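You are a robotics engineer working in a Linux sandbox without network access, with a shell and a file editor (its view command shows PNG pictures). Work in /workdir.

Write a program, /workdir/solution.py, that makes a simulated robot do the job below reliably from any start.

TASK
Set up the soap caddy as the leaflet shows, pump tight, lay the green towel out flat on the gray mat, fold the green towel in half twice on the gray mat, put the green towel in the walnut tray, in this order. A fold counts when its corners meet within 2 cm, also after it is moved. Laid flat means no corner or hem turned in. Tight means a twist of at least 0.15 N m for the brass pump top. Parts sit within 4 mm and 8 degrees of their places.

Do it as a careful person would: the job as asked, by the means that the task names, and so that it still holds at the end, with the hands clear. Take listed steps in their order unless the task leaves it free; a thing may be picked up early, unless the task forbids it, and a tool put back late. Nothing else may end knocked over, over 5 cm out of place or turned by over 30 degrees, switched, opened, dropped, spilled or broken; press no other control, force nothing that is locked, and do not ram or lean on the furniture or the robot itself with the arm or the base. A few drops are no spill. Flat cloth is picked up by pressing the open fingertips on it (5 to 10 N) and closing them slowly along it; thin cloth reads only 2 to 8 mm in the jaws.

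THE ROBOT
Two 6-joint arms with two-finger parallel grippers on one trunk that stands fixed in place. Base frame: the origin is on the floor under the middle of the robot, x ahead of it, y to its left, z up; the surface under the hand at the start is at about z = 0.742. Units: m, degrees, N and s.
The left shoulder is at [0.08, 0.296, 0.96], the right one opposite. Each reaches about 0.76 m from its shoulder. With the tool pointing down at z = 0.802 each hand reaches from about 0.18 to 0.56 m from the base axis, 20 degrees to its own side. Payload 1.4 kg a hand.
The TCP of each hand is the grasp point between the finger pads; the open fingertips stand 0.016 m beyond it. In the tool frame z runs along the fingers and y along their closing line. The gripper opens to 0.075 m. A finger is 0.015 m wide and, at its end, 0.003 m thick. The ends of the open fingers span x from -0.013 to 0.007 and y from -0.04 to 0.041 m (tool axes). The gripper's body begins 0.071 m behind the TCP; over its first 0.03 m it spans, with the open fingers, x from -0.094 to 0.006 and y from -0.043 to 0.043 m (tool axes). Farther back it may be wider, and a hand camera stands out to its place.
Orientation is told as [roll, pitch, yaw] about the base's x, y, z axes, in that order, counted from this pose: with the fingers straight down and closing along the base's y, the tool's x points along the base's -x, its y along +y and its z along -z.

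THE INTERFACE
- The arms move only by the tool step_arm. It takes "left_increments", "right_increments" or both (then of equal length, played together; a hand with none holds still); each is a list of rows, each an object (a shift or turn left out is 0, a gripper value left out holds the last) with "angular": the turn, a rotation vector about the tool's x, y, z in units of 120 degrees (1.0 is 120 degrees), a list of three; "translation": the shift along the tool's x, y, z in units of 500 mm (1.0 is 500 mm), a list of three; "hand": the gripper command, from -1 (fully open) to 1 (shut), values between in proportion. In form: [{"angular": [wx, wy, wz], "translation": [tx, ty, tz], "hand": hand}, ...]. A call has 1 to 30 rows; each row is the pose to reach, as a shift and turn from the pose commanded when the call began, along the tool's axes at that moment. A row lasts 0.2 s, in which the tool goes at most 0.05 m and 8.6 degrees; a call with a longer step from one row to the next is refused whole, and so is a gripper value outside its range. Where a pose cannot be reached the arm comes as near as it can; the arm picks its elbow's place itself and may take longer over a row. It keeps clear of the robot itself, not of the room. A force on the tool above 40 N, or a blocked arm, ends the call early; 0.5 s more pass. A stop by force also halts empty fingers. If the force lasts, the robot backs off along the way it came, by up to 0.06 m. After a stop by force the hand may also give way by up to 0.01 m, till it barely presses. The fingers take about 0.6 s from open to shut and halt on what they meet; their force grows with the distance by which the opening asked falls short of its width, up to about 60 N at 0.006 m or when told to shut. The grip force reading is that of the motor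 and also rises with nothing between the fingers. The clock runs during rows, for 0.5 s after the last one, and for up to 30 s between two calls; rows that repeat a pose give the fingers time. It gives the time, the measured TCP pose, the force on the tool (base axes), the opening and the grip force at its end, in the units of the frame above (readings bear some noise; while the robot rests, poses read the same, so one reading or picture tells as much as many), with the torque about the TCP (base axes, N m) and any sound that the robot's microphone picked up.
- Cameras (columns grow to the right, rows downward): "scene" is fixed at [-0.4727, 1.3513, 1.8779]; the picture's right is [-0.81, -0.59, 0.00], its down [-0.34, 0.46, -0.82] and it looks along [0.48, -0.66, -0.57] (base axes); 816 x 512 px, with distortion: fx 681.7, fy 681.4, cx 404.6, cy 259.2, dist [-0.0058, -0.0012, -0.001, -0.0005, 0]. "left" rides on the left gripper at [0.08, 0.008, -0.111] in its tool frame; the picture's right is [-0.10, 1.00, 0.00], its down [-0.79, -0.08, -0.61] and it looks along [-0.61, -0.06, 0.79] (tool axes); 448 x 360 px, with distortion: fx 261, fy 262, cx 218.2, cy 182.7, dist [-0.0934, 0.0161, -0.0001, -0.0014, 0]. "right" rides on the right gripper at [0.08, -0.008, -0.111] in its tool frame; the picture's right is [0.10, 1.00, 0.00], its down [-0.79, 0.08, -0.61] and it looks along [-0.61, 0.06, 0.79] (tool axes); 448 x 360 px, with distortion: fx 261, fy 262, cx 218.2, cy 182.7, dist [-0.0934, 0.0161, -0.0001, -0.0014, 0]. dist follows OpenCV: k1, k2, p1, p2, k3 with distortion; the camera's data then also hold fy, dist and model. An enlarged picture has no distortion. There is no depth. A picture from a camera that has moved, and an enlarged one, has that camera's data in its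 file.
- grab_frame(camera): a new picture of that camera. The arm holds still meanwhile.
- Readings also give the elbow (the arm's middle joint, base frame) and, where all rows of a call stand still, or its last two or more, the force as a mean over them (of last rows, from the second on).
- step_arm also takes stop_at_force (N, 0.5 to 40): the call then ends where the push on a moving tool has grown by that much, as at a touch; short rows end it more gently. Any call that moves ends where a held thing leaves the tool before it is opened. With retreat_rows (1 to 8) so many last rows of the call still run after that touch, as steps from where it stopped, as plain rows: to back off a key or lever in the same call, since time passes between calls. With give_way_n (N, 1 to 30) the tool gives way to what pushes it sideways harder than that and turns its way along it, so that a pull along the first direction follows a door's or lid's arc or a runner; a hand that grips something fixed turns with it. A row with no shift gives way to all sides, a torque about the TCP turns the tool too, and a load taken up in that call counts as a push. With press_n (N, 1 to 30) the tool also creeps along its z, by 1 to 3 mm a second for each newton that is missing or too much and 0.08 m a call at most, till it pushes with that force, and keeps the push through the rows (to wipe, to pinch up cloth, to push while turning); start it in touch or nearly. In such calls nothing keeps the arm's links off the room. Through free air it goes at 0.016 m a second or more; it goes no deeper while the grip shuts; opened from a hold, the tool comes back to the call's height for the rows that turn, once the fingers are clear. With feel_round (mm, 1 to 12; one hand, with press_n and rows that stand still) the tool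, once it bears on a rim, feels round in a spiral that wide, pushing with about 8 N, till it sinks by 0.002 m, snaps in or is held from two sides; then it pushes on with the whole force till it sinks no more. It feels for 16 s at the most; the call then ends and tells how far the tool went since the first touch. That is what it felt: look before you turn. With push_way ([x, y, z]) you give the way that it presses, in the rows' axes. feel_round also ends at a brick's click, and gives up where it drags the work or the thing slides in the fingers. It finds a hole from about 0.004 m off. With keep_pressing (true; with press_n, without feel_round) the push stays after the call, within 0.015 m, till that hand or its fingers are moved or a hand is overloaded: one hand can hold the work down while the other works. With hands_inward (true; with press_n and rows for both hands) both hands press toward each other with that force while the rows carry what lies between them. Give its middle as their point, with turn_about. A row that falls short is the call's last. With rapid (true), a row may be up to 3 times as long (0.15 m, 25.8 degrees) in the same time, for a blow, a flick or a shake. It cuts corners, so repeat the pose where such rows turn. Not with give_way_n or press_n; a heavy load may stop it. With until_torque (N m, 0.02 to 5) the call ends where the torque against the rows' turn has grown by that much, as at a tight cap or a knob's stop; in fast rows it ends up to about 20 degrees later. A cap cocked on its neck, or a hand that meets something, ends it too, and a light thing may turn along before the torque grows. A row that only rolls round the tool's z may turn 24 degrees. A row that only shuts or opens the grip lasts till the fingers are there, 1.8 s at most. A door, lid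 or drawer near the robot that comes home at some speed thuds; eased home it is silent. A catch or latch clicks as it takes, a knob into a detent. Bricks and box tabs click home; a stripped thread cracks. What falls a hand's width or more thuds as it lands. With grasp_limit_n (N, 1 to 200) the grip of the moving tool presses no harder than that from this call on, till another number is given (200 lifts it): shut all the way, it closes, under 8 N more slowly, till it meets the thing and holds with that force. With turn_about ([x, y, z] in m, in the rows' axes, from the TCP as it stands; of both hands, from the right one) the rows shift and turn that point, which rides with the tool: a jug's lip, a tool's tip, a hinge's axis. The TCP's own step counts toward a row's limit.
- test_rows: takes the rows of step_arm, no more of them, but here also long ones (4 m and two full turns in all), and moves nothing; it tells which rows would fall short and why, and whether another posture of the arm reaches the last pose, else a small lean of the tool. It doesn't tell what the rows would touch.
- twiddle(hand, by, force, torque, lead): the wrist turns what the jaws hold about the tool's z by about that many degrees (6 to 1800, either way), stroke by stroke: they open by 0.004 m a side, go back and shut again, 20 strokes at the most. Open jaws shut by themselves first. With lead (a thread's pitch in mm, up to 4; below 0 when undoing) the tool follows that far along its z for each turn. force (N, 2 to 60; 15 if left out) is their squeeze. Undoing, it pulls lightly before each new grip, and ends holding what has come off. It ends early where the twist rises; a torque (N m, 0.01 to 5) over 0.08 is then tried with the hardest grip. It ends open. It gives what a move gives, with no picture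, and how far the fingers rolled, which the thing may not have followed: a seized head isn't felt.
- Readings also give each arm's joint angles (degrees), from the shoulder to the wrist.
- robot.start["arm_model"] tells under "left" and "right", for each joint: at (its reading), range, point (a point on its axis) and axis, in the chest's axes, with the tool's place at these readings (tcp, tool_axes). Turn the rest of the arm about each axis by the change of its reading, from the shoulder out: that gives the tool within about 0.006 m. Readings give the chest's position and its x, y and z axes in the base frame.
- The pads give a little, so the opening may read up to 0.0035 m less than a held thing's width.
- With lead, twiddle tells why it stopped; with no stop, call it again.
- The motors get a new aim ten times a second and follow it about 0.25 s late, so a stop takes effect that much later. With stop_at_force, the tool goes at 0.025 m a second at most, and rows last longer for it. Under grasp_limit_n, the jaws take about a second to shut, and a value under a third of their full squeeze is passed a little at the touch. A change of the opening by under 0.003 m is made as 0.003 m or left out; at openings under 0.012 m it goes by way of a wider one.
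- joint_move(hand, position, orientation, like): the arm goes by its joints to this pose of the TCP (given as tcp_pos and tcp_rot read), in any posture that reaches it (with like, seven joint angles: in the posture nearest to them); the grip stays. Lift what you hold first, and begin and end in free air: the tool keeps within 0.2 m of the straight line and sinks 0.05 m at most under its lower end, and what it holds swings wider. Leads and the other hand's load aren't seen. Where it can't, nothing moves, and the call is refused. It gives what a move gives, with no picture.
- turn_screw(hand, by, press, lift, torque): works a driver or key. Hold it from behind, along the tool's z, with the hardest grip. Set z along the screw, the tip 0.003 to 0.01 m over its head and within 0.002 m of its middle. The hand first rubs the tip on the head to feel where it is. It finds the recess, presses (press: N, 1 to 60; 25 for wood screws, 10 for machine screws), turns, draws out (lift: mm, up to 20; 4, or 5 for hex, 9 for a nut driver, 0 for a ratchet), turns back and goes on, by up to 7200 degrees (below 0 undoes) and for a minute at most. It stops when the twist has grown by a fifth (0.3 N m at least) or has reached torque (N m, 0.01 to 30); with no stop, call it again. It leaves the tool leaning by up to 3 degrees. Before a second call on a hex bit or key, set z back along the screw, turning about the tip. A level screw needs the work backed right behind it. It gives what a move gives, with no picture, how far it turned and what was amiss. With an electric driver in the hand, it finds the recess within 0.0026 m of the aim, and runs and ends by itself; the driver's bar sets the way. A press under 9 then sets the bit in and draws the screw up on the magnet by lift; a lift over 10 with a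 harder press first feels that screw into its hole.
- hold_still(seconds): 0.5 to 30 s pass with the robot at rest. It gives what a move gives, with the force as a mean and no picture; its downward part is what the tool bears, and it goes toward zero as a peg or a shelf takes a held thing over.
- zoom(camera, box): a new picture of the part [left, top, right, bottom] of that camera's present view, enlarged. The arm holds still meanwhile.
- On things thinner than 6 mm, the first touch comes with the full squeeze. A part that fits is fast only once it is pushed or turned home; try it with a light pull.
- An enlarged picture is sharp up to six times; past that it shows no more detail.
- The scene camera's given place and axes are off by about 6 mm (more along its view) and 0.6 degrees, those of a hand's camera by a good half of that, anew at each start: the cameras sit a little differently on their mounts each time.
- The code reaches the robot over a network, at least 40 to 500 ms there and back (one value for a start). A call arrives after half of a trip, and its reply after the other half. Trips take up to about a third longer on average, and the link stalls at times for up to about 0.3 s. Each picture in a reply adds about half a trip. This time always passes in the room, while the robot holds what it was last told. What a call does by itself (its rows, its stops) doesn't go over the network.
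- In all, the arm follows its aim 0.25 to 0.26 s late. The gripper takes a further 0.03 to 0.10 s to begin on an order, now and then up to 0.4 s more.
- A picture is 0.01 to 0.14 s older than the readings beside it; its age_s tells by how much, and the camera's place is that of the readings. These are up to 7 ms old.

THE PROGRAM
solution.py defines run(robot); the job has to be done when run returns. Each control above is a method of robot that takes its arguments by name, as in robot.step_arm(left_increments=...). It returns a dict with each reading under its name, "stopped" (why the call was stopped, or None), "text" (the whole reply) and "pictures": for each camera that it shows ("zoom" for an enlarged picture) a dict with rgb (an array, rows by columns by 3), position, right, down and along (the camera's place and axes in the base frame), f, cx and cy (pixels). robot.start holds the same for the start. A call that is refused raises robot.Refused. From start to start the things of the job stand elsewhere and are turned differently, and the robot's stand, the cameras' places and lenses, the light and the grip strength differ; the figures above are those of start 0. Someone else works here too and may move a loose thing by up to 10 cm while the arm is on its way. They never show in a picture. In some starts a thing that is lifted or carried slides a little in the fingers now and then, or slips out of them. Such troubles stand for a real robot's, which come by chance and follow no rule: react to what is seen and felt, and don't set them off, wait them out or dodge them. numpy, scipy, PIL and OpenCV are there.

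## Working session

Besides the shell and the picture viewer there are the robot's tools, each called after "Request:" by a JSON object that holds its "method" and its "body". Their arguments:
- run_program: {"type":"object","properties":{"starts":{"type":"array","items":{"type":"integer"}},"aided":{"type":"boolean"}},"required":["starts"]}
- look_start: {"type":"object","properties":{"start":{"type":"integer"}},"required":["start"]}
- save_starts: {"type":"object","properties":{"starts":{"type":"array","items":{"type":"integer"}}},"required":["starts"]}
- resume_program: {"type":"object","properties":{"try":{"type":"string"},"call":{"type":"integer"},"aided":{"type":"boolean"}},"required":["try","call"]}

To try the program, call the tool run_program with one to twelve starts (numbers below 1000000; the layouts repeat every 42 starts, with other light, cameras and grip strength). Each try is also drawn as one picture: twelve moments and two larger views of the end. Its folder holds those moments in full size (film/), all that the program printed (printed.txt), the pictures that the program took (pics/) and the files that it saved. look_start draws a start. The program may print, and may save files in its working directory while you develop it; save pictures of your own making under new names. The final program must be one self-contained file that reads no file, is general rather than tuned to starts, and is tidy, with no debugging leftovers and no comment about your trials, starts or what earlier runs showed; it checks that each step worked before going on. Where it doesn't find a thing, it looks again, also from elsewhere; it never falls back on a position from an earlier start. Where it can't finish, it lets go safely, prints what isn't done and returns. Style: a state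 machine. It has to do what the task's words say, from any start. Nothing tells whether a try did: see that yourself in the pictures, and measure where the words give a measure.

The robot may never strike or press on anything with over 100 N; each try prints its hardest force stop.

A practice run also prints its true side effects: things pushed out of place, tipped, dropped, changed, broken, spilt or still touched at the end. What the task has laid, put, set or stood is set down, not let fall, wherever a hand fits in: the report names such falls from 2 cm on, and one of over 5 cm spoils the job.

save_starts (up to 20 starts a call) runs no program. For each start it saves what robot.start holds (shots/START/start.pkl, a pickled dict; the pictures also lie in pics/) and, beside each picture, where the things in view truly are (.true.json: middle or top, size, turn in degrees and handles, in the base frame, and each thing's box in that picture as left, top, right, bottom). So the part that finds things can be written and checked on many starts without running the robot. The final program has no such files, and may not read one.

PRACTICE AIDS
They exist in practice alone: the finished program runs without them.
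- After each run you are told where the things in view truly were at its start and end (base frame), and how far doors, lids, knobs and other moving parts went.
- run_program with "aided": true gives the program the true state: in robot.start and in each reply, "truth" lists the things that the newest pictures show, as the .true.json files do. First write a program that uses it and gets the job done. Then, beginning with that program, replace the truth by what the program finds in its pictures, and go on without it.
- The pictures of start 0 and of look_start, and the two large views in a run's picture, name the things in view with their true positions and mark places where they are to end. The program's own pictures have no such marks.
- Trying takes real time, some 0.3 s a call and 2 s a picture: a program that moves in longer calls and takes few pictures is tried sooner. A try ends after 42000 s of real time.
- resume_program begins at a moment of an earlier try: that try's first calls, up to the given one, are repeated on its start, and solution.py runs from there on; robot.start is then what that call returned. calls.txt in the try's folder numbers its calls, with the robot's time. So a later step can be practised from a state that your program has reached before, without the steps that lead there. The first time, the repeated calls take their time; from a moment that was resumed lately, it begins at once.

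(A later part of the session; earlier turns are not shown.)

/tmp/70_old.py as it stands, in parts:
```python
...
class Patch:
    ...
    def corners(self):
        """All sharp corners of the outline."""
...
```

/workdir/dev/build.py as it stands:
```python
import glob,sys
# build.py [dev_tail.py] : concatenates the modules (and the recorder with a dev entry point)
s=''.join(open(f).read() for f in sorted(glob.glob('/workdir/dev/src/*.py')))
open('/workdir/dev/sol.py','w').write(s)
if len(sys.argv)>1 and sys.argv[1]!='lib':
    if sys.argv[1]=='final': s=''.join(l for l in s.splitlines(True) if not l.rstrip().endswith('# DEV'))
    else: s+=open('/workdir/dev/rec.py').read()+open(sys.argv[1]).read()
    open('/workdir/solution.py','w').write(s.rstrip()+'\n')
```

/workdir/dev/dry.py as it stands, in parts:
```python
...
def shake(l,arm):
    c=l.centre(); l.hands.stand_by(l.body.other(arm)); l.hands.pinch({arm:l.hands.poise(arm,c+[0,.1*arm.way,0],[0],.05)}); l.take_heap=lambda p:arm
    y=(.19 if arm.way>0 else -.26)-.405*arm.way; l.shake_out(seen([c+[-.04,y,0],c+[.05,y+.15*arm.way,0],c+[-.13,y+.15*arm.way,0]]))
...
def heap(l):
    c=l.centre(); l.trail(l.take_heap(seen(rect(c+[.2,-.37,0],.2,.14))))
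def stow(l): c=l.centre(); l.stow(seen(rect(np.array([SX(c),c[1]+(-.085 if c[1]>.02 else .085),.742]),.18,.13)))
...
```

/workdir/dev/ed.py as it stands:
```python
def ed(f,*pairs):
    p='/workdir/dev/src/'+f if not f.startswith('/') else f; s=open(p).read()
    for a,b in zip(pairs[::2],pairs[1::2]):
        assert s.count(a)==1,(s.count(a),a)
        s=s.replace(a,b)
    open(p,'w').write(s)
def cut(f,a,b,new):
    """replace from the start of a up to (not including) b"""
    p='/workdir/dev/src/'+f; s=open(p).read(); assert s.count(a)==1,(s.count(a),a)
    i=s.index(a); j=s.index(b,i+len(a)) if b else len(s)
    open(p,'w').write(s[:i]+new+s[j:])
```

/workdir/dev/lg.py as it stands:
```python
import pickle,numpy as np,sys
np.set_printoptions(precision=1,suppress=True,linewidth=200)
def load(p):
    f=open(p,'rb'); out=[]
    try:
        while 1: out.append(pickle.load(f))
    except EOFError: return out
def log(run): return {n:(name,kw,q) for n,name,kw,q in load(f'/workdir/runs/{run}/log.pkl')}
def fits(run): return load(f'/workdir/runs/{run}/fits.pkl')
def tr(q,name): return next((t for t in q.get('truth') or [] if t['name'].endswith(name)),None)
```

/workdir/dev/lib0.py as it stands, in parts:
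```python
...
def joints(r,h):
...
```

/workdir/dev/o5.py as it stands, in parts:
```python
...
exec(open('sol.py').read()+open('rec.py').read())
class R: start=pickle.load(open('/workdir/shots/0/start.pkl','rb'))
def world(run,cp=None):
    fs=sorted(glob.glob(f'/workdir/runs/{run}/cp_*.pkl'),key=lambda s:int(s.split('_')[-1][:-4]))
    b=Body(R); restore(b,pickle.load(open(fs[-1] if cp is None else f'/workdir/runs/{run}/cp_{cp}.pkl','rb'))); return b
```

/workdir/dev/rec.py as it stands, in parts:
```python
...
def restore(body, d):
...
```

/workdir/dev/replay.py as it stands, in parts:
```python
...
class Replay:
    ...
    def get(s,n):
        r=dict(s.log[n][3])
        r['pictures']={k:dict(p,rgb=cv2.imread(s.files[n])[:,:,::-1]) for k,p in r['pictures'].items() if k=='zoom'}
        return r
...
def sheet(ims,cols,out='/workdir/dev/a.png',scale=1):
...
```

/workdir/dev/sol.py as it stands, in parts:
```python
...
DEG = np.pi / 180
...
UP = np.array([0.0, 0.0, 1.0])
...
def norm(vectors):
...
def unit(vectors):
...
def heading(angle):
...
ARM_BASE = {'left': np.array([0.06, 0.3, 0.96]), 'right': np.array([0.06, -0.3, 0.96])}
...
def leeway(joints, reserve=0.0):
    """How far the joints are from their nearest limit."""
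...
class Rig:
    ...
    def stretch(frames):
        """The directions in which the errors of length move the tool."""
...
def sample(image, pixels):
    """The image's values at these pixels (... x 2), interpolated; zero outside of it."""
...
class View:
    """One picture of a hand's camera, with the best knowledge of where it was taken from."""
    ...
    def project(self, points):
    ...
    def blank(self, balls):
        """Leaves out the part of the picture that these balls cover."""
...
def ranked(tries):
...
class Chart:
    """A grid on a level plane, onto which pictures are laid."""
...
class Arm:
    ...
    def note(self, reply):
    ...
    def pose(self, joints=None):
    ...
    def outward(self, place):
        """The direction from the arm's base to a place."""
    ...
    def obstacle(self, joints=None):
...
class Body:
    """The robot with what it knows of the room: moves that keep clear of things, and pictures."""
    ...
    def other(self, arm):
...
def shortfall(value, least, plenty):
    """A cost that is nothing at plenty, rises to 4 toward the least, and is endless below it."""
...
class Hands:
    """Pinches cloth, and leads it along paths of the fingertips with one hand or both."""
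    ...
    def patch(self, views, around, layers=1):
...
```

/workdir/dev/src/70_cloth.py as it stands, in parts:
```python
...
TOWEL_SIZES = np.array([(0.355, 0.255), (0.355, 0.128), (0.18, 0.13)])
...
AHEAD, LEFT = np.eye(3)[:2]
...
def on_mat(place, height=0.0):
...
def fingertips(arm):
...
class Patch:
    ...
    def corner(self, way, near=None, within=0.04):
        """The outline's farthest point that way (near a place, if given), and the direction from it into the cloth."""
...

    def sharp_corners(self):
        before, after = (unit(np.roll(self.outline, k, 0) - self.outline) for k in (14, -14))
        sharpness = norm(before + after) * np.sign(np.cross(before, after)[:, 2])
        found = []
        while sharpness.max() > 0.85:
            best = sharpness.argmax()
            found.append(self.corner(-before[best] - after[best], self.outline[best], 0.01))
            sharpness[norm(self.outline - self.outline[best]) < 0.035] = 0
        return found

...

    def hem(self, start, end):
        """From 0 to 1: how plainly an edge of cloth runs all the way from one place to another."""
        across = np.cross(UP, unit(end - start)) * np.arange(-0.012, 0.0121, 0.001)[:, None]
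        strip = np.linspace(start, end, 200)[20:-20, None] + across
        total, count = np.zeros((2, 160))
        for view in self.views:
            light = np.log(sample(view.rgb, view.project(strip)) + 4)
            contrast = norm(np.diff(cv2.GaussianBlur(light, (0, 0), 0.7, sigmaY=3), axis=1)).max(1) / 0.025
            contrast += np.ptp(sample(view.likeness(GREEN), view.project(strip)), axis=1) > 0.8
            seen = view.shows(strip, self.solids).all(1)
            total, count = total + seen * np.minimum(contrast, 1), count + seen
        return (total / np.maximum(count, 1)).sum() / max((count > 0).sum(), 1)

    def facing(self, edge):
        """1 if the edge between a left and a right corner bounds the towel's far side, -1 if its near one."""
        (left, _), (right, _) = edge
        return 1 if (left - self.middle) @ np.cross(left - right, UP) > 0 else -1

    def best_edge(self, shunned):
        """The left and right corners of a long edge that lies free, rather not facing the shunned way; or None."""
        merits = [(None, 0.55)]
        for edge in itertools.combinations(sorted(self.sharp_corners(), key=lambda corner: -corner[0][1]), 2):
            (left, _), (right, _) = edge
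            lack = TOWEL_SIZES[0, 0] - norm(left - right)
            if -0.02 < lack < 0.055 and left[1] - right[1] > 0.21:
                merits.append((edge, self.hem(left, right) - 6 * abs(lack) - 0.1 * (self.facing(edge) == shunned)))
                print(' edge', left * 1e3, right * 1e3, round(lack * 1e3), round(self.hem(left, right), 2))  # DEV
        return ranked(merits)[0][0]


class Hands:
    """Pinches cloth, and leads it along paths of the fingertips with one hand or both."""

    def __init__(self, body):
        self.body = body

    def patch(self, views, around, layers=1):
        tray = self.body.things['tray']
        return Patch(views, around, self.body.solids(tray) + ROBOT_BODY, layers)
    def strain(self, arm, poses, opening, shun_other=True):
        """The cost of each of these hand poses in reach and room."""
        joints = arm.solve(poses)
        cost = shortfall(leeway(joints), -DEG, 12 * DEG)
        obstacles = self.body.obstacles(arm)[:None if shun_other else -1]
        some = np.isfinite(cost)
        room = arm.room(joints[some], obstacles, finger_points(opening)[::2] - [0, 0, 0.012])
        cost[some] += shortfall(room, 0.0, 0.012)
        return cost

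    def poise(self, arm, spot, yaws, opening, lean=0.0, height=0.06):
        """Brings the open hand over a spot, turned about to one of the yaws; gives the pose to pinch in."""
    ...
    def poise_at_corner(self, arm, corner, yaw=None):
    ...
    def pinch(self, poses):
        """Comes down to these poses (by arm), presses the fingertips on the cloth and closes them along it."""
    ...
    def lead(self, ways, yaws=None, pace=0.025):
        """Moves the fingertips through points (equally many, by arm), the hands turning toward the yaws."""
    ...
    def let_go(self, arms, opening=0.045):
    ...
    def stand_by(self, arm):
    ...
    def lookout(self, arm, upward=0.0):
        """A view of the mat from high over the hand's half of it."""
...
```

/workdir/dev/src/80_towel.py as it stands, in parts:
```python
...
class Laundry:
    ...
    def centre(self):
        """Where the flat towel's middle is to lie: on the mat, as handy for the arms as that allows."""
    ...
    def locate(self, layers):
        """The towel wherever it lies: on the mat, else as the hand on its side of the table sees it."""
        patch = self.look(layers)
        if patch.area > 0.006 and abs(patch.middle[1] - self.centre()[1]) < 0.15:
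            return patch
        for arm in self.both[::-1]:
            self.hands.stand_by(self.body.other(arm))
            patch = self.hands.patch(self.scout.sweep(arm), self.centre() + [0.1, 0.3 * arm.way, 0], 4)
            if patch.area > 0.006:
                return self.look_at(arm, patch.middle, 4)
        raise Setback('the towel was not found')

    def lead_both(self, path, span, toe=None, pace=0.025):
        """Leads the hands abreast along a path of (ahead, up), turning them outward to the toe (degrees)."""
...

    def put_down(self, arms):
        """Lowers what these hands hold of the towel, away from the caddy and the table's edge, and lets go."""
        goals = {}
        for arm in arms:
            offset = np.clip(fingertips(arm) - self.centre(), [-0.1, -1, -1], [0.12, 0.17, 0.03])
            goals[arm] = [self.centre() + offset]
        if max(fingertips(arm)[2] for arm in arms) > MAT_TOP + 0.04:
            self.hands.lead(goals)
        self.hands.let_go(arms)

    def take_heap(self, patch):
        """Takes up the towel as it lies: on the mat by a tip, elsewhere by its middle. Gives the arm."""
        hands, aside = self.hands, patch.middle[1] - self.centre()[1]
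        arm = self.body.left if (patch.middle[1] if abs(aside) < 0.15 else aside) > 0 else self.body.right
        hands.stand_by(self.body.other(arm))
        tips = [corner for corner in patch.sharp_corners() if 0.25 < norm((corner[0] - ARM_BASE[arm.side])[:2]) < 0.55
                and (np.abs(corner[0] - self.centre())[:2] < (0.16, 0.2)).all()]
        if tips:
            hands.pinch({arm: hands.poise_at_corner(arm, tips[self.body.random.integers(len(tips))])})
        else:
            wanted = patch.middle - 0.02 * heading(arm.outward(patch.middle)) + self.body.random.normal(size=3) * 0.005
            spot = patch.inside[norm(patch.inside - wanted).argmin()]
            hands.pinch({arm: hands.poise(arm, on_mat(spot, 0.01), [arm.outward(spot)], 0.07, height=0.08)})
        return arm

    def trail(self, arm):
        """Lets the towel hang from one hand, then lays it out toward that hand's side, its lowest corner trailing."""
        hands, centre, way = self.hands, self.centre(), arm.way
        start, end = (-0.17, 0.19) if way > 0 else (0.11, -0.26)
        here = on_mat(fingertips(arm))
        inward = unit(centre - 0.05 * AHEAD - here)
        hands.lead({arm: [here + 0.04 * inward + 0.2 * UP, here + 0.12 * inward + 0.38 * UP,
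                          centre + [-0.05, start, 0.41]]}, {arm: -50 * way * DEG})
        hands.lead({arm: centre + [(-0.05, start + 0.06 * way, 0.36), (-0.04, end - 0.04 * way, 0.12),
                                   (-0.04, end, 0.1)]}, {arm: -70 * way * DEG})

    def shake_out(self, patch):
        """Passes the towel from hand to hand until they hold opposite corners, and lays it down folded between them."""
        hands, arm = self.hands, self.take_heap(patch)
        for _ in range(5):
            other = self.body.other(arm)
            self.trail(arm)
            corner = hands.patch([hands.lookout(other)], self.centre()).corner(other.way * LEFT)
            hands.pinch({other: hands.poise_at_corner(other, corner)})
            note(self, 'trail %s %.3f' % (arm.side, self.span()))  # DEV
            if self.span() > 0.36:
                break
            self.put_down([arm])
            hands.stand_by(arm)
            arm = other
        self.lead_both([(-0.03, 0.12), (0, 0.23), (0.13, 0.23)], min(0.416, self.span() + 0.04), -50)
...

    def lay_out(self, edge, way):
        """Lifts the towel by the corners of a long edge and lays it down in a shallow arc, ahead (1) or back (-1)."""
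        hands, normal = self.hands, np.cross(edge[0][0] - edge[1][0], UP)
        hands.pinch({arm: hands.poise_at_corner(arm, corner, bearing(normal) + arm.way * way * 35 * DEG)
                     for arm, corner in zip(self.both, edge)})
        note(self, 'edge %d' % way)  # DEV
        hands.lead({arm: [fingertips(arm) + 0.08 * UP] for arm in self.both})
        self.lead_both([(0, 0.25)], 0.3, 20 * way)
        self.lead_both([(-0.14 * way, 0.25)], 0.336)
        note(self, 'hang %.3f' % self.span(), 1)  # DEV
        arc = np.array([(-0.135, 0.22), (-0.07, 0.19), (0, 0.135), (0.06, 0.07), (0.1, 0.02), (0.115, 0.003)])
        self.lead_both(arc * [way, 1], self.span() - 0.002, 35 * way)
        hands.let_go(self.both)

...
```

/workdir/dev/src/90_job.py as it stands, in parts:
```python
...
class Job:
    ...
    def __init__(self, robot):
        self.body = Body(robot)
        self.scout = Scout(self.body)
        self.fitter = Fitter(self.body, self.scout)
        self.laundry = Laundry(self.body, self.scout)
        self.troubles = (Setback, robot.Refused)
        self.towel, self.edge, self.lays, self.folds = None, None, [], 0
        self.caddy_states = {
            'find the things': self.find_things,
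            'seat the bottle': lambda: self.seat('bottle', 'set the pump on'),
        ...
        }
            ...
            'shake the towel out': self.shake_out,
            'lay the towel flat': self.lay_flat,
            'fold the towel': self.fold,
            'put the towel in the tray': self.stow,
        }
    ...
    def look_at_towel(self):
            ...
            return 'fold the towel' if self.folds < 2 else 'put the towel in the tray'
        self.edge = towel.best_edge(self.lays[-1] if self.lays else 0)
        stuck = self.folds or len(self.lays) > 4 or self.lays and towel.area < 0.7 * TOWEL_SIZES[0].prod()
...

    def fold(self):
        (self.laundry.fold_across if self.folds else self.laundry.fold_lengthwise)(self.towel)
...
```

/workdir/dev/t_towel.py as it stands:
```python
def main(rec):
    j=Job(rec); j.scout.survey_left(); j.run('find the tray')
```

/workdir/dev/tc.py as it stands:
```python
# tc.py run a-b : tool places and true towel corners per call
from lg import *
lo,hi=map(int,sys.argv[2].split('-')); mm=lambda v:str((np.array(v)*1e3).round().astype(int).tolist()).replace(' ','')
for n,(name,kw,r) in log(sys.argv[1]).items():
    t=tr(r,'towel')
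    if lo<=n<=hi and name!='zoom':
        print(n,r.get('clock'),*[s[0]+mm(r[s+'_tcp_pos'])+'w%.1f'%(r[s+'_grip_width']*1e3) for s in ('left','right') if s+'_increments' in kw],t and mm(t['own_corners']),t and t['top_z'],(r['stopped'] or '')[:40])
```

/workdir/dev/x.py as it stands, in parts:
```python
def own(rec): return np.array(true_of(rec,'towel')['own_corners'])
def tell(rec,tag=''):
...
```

View /workdir/dev/a.png

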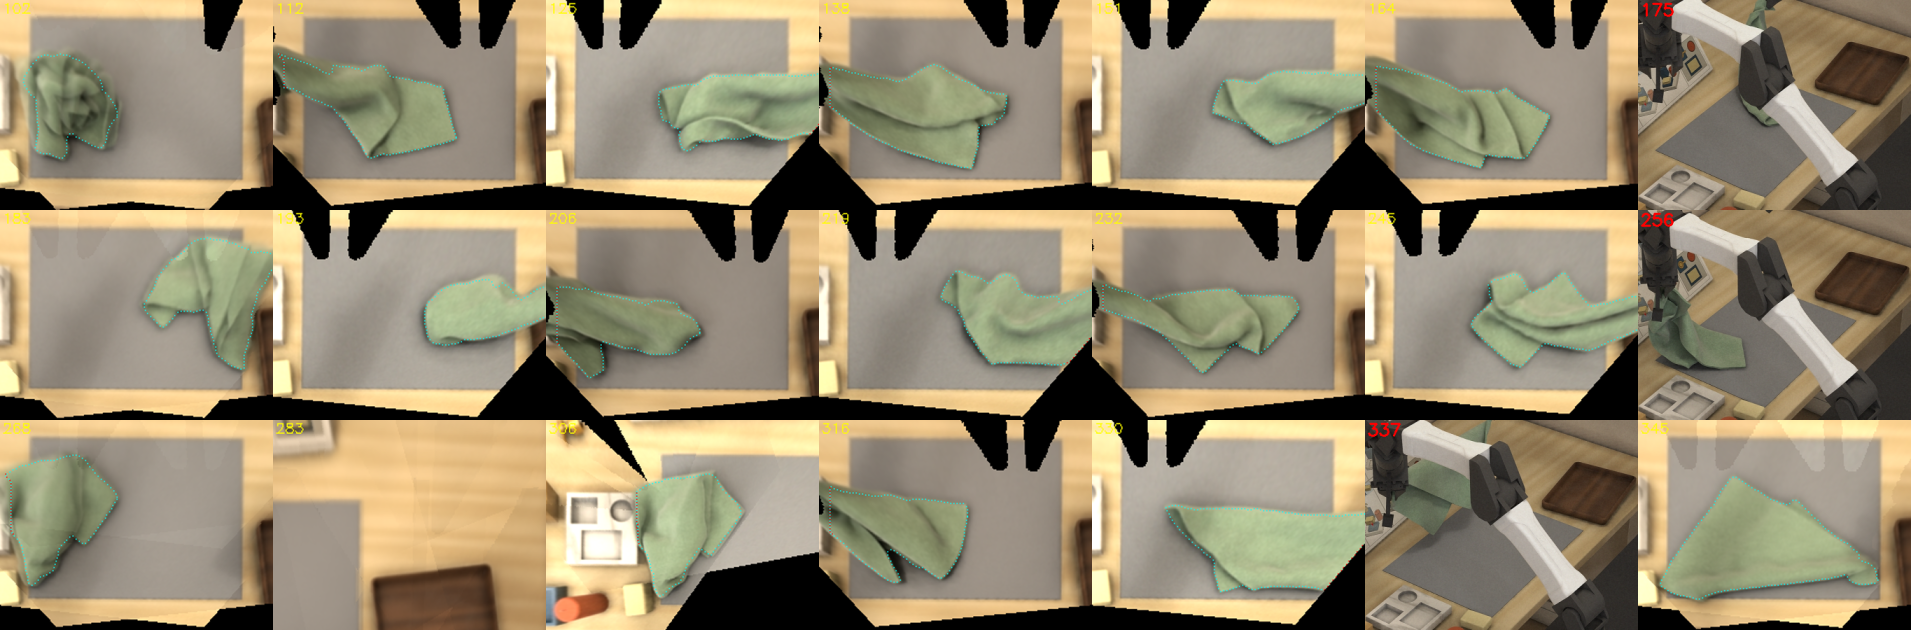

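```bash
cd /workdir/dev && python tc.py 050_start5 86-240 | awk '{print}' | grep -E '^[0-9]+ [0-9.]+ [lr]\[[0-9]+,-?[0-9]+,1[01][0-9][0-9]\]w[0-9]\.' | cut -c1-130; grep -E '^(--|Setback| edge)' ../runs/050_start0/out.txt | cut -c1-120 | head -12; grep -B6 Setback ../runs/050_start0/out.txt | cut -c1-200
```

```text
91 205.7 r[504,16,1148]w8.0 [[483,78,1017],[496,8,1108],[455,10,988],[547,104,1044]] 1.16 
92 207.4 r[456,102,1157]w8.0 [[442,163,1013],[448,90,1113],[407,84,992],[492,184,1040]] 1.162 
93 208.8 r[457,103,1145]w8.0 [[444,160,996],[449,92,1097],[408,81,975],[493,183,1021]] 1.144 
109 253.8 l[425,-161,1148]w7.6 [[446,-170,1142],[446,-156,898],[421,-206,832],[494,-176,1018]] 1.177 
122 294.2 r[436,104,1155]w4.2 [[471,142,785],[438,68,972],[436,98,1122],[506,189,880]] 1.174 
135 337.2 l[424,-163,1138]w8.0 [[456,-173,1092],[546,-194,973],[438,-195,813],[454,-180,967]] 1.15 
148 382.1 r[430,107,1153]w8.0 [[484,161,886],[489,144,947],[436,134,1098],[513,131,988]] 1.18 
161 417.5 l[425,-160,1142]w4.6 [[431,-150,1101],[380,-182,948],[456,-224,833],[418,-187,949]] 1.159 
190 504.4 r[429,108,1140]w3.8 [[427,99,1124],[442,125,917],[494,94,811],[444,136,933]] 1.159 
203 543.3 l[424,-168,1141]w8.4 [[451,-282,971],[460,-190,1098],[395,-213,1035],[450,-204,1112]] 1.156 
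216 584.9 r[426,108,1144]w7.2 [[435,113,1117],[465,114,882],[525,112,810],[451,119,964]] 1.167 
229 626.2 l[425,-170,1134]w6.1 [[484,-222,774],[434,-188,910],[426,-156,1109],[375,-235,890]] 1.136 
-- 139 trail right 0.229 [[-64,-20,19],[-79,-246,65],[-57,-254,77],[-19,-44,3]] 0.34
-- 152 trail left 0.305 [[-52,211,114],[15,21,3],[-28,-89,3],[-34,179,31]] 0.35
-- 165 trail right 0.303 [[-60,59,10],[0,-239,1],[-67,-241,81],[7,-28,4]] 0.38
-- 178 trail left 0.380 [[-46,212,94],[0,-28,3],[-31,-197,21],[28,56,3]] 0.45
 edge [263.3 224.8 747. ] [450.3 -69.2 747. ] 7 1.0
 edge [444.3  80.8 747. ] [ 261.3 -209.2  747. ] 12 0.59
-- 195 edge 1 [[-82,213,19],[85,-49,3],[-86,-220,16],[70,77,3]] 0.56
-- 218 pinched [[115,174,6],[120,-179,3],[-109,-182,3],[-110,169,3]] 0.92
-- 221 apex [[112,174,4],[114,-181,3],[0,-176,78],[-1,165,77]] 0.59
-- 240 pinched [[114,163,3],[106,-187,8],[111,-182,21],[116,159,9]] 0.49
-- 258 pinched [[116,148,3],[124,134,26],[122,149,15],[118,144,8]] 0.21
== look at the towel call 62 t=109 cpu=55
[[144,-236,1],[110,-347,1],[108,-418,21],[217,-235,1]] 0.34
!! 85 look f0 a0.27 [237. 154.] mis 117 over 243 0.34
== shake the towel out call 85 t=145 cpu=68
poise right [ 515.  -344.1  752. ] 0.0 [-5.5  0.   5. ]
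 pinched right 0.0082 [3.9 5.9 5.3]
 course right [ 0. 50.] course right [ 0. 10.]Setback in "shake the towel out": the left hand cannot get at the towel
```

```bash
cd /workdir/dev && cat > pl.py <<'E'
from replay import *
def cps(r): return sorted(int(f.split('_')[-1][:-4]) for f in glob.glob(r.dir+'/cp_*.pkl'))
class R0: start=pickle.load(open('/workdir/shots/0/start.pkl','rb'))
def views_at(r,ns):
    c=max(k for k in cps(r) if k<=max(ns)); b=Body(R0); restore(b,pickle.load(open(r.dir+'/cp_%d.pkl'%c,'rb'))); V=[]
    for n in ns:
        q=r.log[max(k for k in r.log if k<=n and r.log[k][1]!='zoom')][3]
        for a in (b.left,b.right): a.note(q); a.slack=a.slack*0
        a=getattr(b,r.log[n][2]['camera']); v=View(r.get(n)['pictures']['zoom'],a,b.wood.get(a.side)); v.blank(b.other(a).obstacle()); v.n=n; V.append(v)
    return b,V
def look_at(run,n,layers=1):
    r=Replay(run); c=max(k for k in cps(r) if k<n); b,V=views_at(r,[k for k in r.files if c<k<=n]); p=Hands(b).patch(V,b.things['mat'].pose[:3,3],layers); p.b=b
    p.true=np.array(next(t for k in range(n,0,-1) for t in r.log[k][3].get('truth') or [] if 'towel' in t['name'])['own_corners']); return p
E
python - <<'E'
from pl import *
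ims=[]
for run,n in [('050_start5',k) for k in (345,408,458,522,587)]:
    p=look_at(run,n); m=p.b.things['mat'].pose[:2,3]; C=Chart(m-[.16,.24],m+[.13,.24],.751,.0013)
    ims.append(np.vstack([np.clip((sample(v.rgb,v.project(C.points))[:,:,::-1]-70)*2.4,0,255).astype(np.uint8).transpose(1,0,2)[::-1,::-1] for v in p.views[:2]]))
sheet(ims,5)
E
```

```text
(no output)
```

View /workdir/dev/a.png

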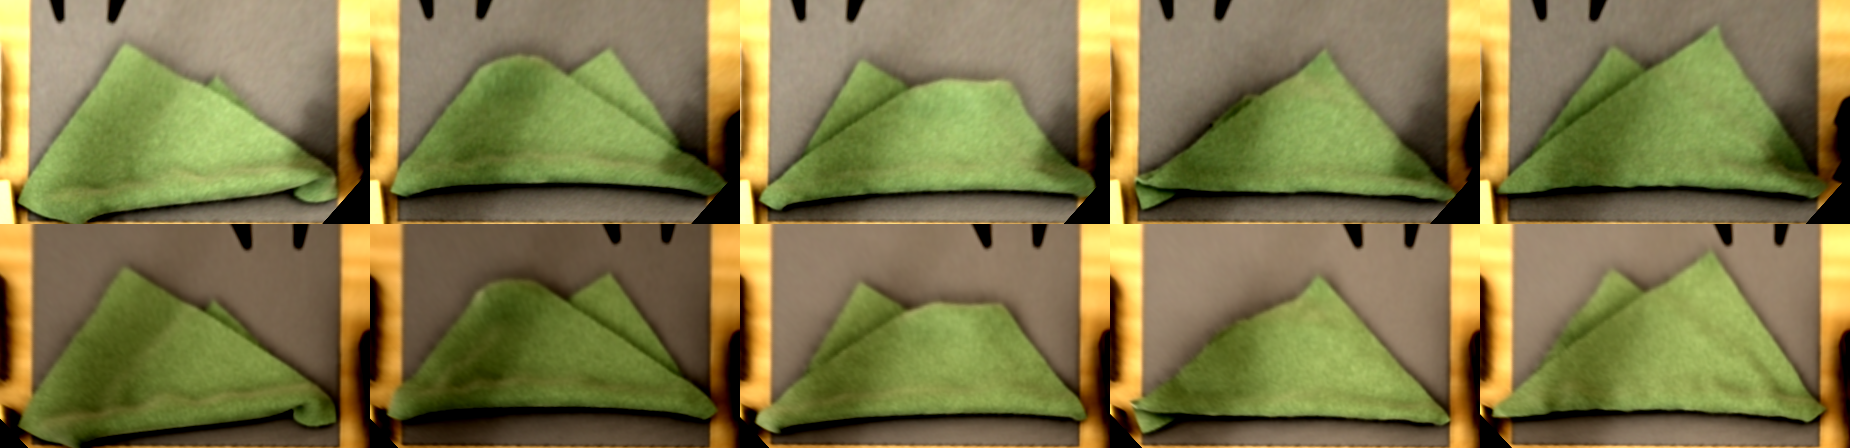

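```bash
cd /workdir/dev && python - <<'E'
from ed import *
ed('70_cloth.py','''    def sharp_corners(self):
''','''    def corners(self, bluntest):
        """The corners of the outline whose angle is no wider than that."""
''','while sharpness.max() > 0.85:','while sharpness.max() > 2 * np.cos(bluntest / 2):',
'''    def hem(self, start, end):
        """From 0 to 1: how plainly an edge of cloth runs all the way from one place to another."""
        across = np.cross(UP, unit(end - start)) * np.arange(-0.012, 0.0121, 0.001)[:, None]
        strip = np.linspace(start, end, 200)[20:-20, None] + across
''','''    def hem(self, start, end, bulge):
        """From 0 to 1: how plainly an edge of cloth runs all the way from one place to another, bulging so far."""
        part = np.linspace(0.1, 0.9, 160)[:, None, None]
        aside = 4 * bulge * part * (1 - part) + np.linspace(-0.01, 0.01, 21)[:, None]
        strip = start + part * (end - start) + aside * np.cross(UP, unit(end - start))
''','''        cost = shortfall(leeway(joints), -DEG, 12 * DEG)
''','''        cost = shortfall(np.minimum(leeway(joints), joints[..., 2] - 43 * DEG), -DEG, 12 * DEG)
''')
cut('70_cloth.py','        merits = [(None, 0.55)]','class Hands:','''        merits = [(None, 0.3)]
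        for edge in itertools.combinations(sorted(self.corners(145 * DEG), key=lambda corner: -corner[0][1]), 2):
            (left, _), (right, _) = edge
            lack, way = TOWEL_SIZES[0, 0] - norm(left - right), self.facing(edge)
            if -0.02 < lack < 0.11 and unit(left - right)[1] > 0.65:
                plain = max(self.hem(left, right, bulge * way) for bulge in (-0.005, 0.005, 0.018))
                merits.append((edge, plain - 3 * abs(lack) - 0.06 * (way == shunned) - (plain < 0.72)))
                print(' edge', left * 1e3, right * 1e3, round(lack * 1e3), round(plain, 2))  # DEV
        return ranked(merits)[0][0]


''')
ed('80_towel.py','patch.sharp_corners()','patch.corners(120 * DEG)','abs(patch.middle[1] - self.centre()[1]) < 0.15:\n            return','abs(patch.middle[1] - self.centre()[1]) < 0.19:\n            return')
E
python build.py lib; python - <<'E'
from pl import *
for run,n in [('050_start5',k) for k in (85,183,345,408,458,522,587)]+[('050_start0',k) for k in (123,188,211)]:
    if n==85: continue
    p=look_at(run,n); print(n,(p.true[:,:2]*1e3).astype(int).tolist()); e=p.best_edge(0); print('  ->',e and [c[0][:2]*1e3 for c in e])
E
```

```text
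183 [[463, -46], [596, -269], [384, -204], [556, -208]]
 edge [501.7 -12.  747. ] [ 605.7 -268.   747. ] 79 0.6
 edge [466.7 -48.  747. ] [ 605.7 -268.   747. ] 95 0.75
  -> [array([466.7, -48. ]), array([ 605.7, -268. ])]
345 [[536, -34], [372, 223], [581, 84], [382, -193]]
 edge [375.7 218.5 747. ] [534.2 -40.  747. ] 52 0.47
 edge [347.2 143.5 747. ] [534.2 -40.  747. ] 93 0.51
 edge [347.2 143.5 747. ] [ 375.5 -157.   747. ] 53 1.0
 edge [347.2 143.5 747. ] [ 382.7 -194.4  747. ] 15 1.0
 edge [580.7  80.  747. ] [ 375.5 -157.   747. ] 42 0.65
 edge [580.7  80.  747. ] [ 382.7 -194.4  747. ] 17 0.98
  -> [array([347.2, 143.5]), array([ 382.7, -194.4])]
408 [[576, -65], [385, 217], [525, 65], [390, -207]]
 edge [386.4 210.  747. ] [572.7 -67.  747. ] 21 0.57
  -> None
458 [[477, -59], [374, 219], [560, 89], [384, -208]]
 edge [376.7 216.3 747. ] [ 527.5 -101.6  747. ] 3 0.41
 edge [558.3  85.  747. ] [ 386.7 -204.4  747. ] 19 0.5
  -> None
522 [[381, -199], [425, 75], [364, 203], [562, -29]]
 edge [402.7 210.3 747. ] [568.7 -31.  747. ] 62 0.98
 edge [367.4 203.  747. ] [568.7 -31.  747. ] 46 0.84
 edge [568.7 -31.  747. ] [ 380.7 -196.4  747. ] 105 1.0
  -> [array([402.7, 210.3]), array([568.7, -31. ])]
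587 [[396, -208], [578, 74], [382, 223], [596, -58]]
 edge [390.7 218.3 747. ] [600.3 -59.  747. ] 7 0.99
 edge [575.7  73.  747. ] [ 385.7 -193.4  747. ] 28 0.53
  -> [array([390.7, 218.3]), array([600.3, -59. ])]
123 [[262, -219], [310, -190], [347, -189], [281, -194]]
  -> None
188 [[264, 231], [453, -65], [253, -215], [446, 79]]
 edge [262.3 223.8 747. ] [451.3 -68.2 747. ] 7 1.0
 edge [443.3  78.8 747. ] [ 260.3 -209.2  747. ] 14 0.56
  -> [array([262.3, 223.8]), array([451.3, -68.2])]
211 [[491, 172], [499, -171], [245, -182], [244, 175]]
 edge [496.6 179.8 747. ] [ 498.6 -170.2  747. ] 5 1.0
 edge [245.3 171.2 747. ] [ 247.3 -180.2  747. ] 4 1.0
  -> [array([245.3, 171.2]), array([ 247.3, -180.2])]
```

```bash
cd /workdir/dev && python - <<'E'
from ed import *
ed('70_cloth.py','''    def corners(self, bluntest):
        """The corners of the outline whose angle is no wider than that."""
''','''    def sharp_corners(self):
''','while sharpness.max() > 2 * np.cos(bluntest / 2):','while sharpness.max() > 1:')
cut('70_cloth.py','    def hem(self, start, end, bulge):','        total, count = np.zeros((2, 160))','''    def hem(self, start, end):
        """From 0 to 1: how plainly an edge of cloth runs all the way from one place to another."""
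        across = np.cross(UP, unit(end - start)) * np.linspace(-0.008, 0.008, 17)[:, None]
        strip = np.linspace(start, end, 100)[:, None] + across
''')
ed('70_cloth.py','np.zeros((2, 160))','np.zeros((2, len(strip)))')
cut('70_cloth.py','    def facing(self, edge):','class Hands:','''    def edge(self, side):
        """The left and right corners on the far (1) or near (-1) side of a towel that lies about flat."""
        return [self.corner(end * LEFT + side * AHEAD) for end in (1, -1)]

    def upper_edge(self):
        """The left and right corners of the upper flap's long edge, for a towel folded along its diagonal."""
        edges = []
        for end in (1, -1):
            wedge, inward = self.corner(end * self.along), -end * self.along
            starts = [wedge[0] + 0.06 * inward + rise * self.across for rise in np.arange(0.025, 0.066, 0.01)]
            ends = [wedge[0] + 0.18 * inward + rise * self.across for rise in np.arange(0.09, 0.151, 0.01)]
            plain = max(self.hem(*pair) for pair in itertools.product(starts, ends))
            edges.append(([wedge, self.corner(self.across + 0.7 * inward)][::end], plain))
        print(' flaps', [round(e[1], 2) for e in edges])  # DEV
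        return ranked(edges)[0][0]


''')
ed('80_towel.py','patch.corners(120 * DEG)','patch.sharp_corners()')
cut('80_towel.py','    def put_down(self, arms):','    def take_heap','''    def stretch(self, ahead, height, most, toe):
        """Brings the hands abreast and draws them apart until the cloth between them is taut."""
        self.lead_both([(ahead, height)], self.span(), toe)
        while self.span() < most - 0.02:
            before = self.span()
            self.lead_both([(ahead, height)], min(before + 0.045, most))
            print(' span', round(self.span() * 1e3), end='')  # DEV
            if self.span() < before + 0.015:
                break

    def put_down(self, arms):
        """Lowers what these hands hold of the towel, away from the caddy and the table's edge, and lets go."""
        places = {arm: fingertips(arm) - self.centre() for arm in arms}
        height = max(place[2] for place in places.values())
        if height > 0.2 and len(arms) == 1:
            places = {arm: np.array([-0.04, 0.13 * arm.way, height]) for arm in arms}
        if height > 0.04:
            self.hands.lead({arm: [self.centre() + np.clip(place, [-0.1, -1, 0], [0.12, 0.19, 0.03])]
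                             for arm, place in places.items()})
        self.hands.let_go(arms)

''')
cut('80_towel.py','    def take_heap','    def lay_out','''    def take_heap(self, patch):
        """Pinches the towel as it lies: on the mat by a tip, else by its middle. Gives the arm and how long it hangs."""
        hands, random, aside = self.hands, self.body.random, patch.middle[1] - self.centre()[1]
        arm = self.body.left if (patch.middle[1] if abs(aside) < 0.15 else aside) > 0 else self.body.right
        hands.stand_by(self.body.other(arm))
        tips = [corner for corner in patch.sharp_corners() if 0.25 < norm((corner[0] - ARM_BASE[arm.side])[:2]) < 0.55
                and (np.abs(corner[0] - self.centre())[:2] < (0.16, 0.22)).all()]
        if tips:
            hands.pinch({arm: hands.poise_at_corner(arm, tips[random.integers(min(2, len(tips)))])})
            return arm, 0.4
        wanted = patch.middle - 0.02 * heading(arm.outward(patch.middle)) + random.normal(size=3) * 0.005
        spot = patch.inside[norm(patch.inside - wanted).argmin()]
        hands.pinch({arm: hands.poise(arm, on_mat(spot, 0.01), [arm.outward(spot)], 0.06, height=0.08)})
        return arm, 0.28

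    def trail(self, arm, length):
        """Lets the towel hang from one hand, then lays it out toward that hand's side, its lowest corner trailing."""
        hands, way, here = self.hands, arm.way, on_mat(fingertips(arm))
        middle = self.centre() + [-0.04, 0.01 if way > 0 else -0.06, 0]
        start, inward = middle - 0.45 * length * way * LEFT, unit(middle - here)
        hands.lead({arm: [here + 0.04 * inward + 0.2 * UP, here + 0.12 * inward + 0.34 * UP,
                          start + max(length, 0.34) * UP]}, {arm: -50 * way * DEG})
        arc = [(0.15, 0.9), (0.55, 0.6), (0.9, 0.25)]
        hands.lead({arm: [start + length * (side * way * LEFT + up * UP) for side, up in arc]}, {arm: -70 * way * DEG})

    def take_tail(self, arm):
        """Pinches the tip that trails on this hand's side while the other hand holds the towel."""
        for last in (False, False, True):
            try:
                corner = self.hands.patch([self.hands.lookout(arm)], self.centre()).corner(arm.way * LEFT)
                return self.hands.pinch({arm: self.hands.poise_at_corner(arm, corner)})
            except Setback:
                if last:
                    raise
                self.hands.let_go([arm])

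    def shake_out(self, patch):
        """Passes the towel from hand to hand until they hold opposite corners, and lays it down folded between them."""
        arm, length = self.take_heap(patch)
        for passes_left in range(6, -1, -1):
            self.trail(arm, length)
            self.take_tail(self.body.other(arm))
            note(self, 'trail %s %.3f' % (arm.side, self.span()))  # DEV
            self.stretch(-0.03, 0.1, 0.43, -35)
            note(self, 'stretched %.3f' % self.span())  # DEV
            if self.span() > 0.37 or not passes_left:
                break
            self.lead_both([(-0.03, 0.035)], self.span() - 0.01)
            self.hands.let_go([arm])
            self.hands.stand_by(arm)
            arm, length = self.body.other(arm), 0.4
        span = self.span() - 0.006
        self.lead_both([(0, 0.24), (0.14, 0.24)], span, -50)
        note(self, 'diagonal %.3f' % self.span(), 1)  # DEV
        self.lead_both([(0.13, 0.215), (0.07, 0.19), (0, 0.15), (-0.07, 0.08), (-0.11, 0.02), (-0.115, 0.006)], span, -70)
        self.hands.let_go(self.both)

''')
ed('80_towel.py','''        self.lead_both([(0, 0.25)], 0.3, 20 * way)
        self.lead_both([(-0.14 * way, 0.25)], 0.336)
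''','''        self.stretch(0, 0.25, 0.34, 20 * way)
        span = self.span() - 0.003
        self.lead_both([(-0.14 * way, 0.25)], span)
''','self.lead_both(arc * [way, 1], self.span() - 0.002, 35 * way)','self.lead_both(arc * [way, 1], span, 35 * way)')
cut('90_job.py','        self.edge = towel.best_edge','    def fold(self):','''        spread = towel.area / TOWEL_SIZES[0].prod()
        if not self.folds and spread > 0.68 and len(self.lays) < 5:
            return 'lay the towel flat'
        if not self.folds and spread > 0.4 and towel.size[0] > 0.38 and not self.lays:
            return 'open the towel'
        return 'shake the towel out'

    def shake_out(self):
        self.lays, self.folds = [], 0
        self.laundry.shake_out(self.towel)
        return self.LOOK

    def open_out(self):
        self.laundry.lay_out(self.towel.upper_edge(), 1)
        self.lays.append(1)
        return self.LOOK

    def lay_flat(self):
        """Lays the towel anew by its longer edge; between two alike, by the one that trailed last time."""
        def merit(side):
            (left, _), (right, _) = self.towel.edge(side)
            return norm(left - right) - 0.02 * ([side] == self.lays[-1:])

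        self.lays.append(max((-1, 1), key=merit))
        self.laundry.lay_out(self.towel.edge(self.lays[-1]), self.lays[-1])
        return self.LOOK

''')
ed('90_job.py',"self.towel, self.edge, self.lays, self.folds = None, None, [], 0","self.towel, self.lays, self.folds = None, [], 0","""            'lay the towel flat': self.lay_flat,
""","""            'open the towel': self.open_out,
            'lay the towel flat': self.lay_flat,
""")
ed('/workdir/dev/dry.py','l.take_heap=lambda p:arm','l.take_heap=lambda p:(arm,.4)','l.trail(l.take_heap','l.trail(*l.take_heap','-.26)','-.24)')
ed('/workdir/dev/x.py','LOOKS=9','LOOKS=8')
E
python build.py lib; python - <<'E'
from pl import *
for run,n in [('050_start5',k) for k in (345,408,458,522,587)]+[('050_start0',188)]:
    p=look_at(run,n); print(n,end=''); e=p.upper_edge(); print('  ->',e and [c[0][:2]*1e3 for c in e])
E
export OMP_NUM_THREADS=1; python dry.py; sh mk.sh t_towel.py
```

```text
345 flaps [np.float64(0.4), np.float64(0.71)]
  -> [array([576.4,  85. ]), array([ 390.4, -193.7])]
408 flaps [np.float64(0.53), np.float64(1.0)]
  -> [array([551.8,  96.7]), array([ 394.7, -205. ])]
458 flaps [np.float64(0.98), np.float64(0.37)]
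  -> [array([378.7, 217. ]), array([ 525.9, -104. ])]
522 flaps [np.float64(0.99), np.float64(0.48)]
  -> [array([398.7, 211. ]), array([565.9, -37. ])]
587 flaps [np.float64(0.97), np.float64(0.47)]
  -> [array([391.7, 219. ]), array([598.3, -63. ])]
188 flaps [np.float64(1.0), np.float64(0.47)]
  -> [array([265.3, 225.8]), array([449.8, -71.2])]
```

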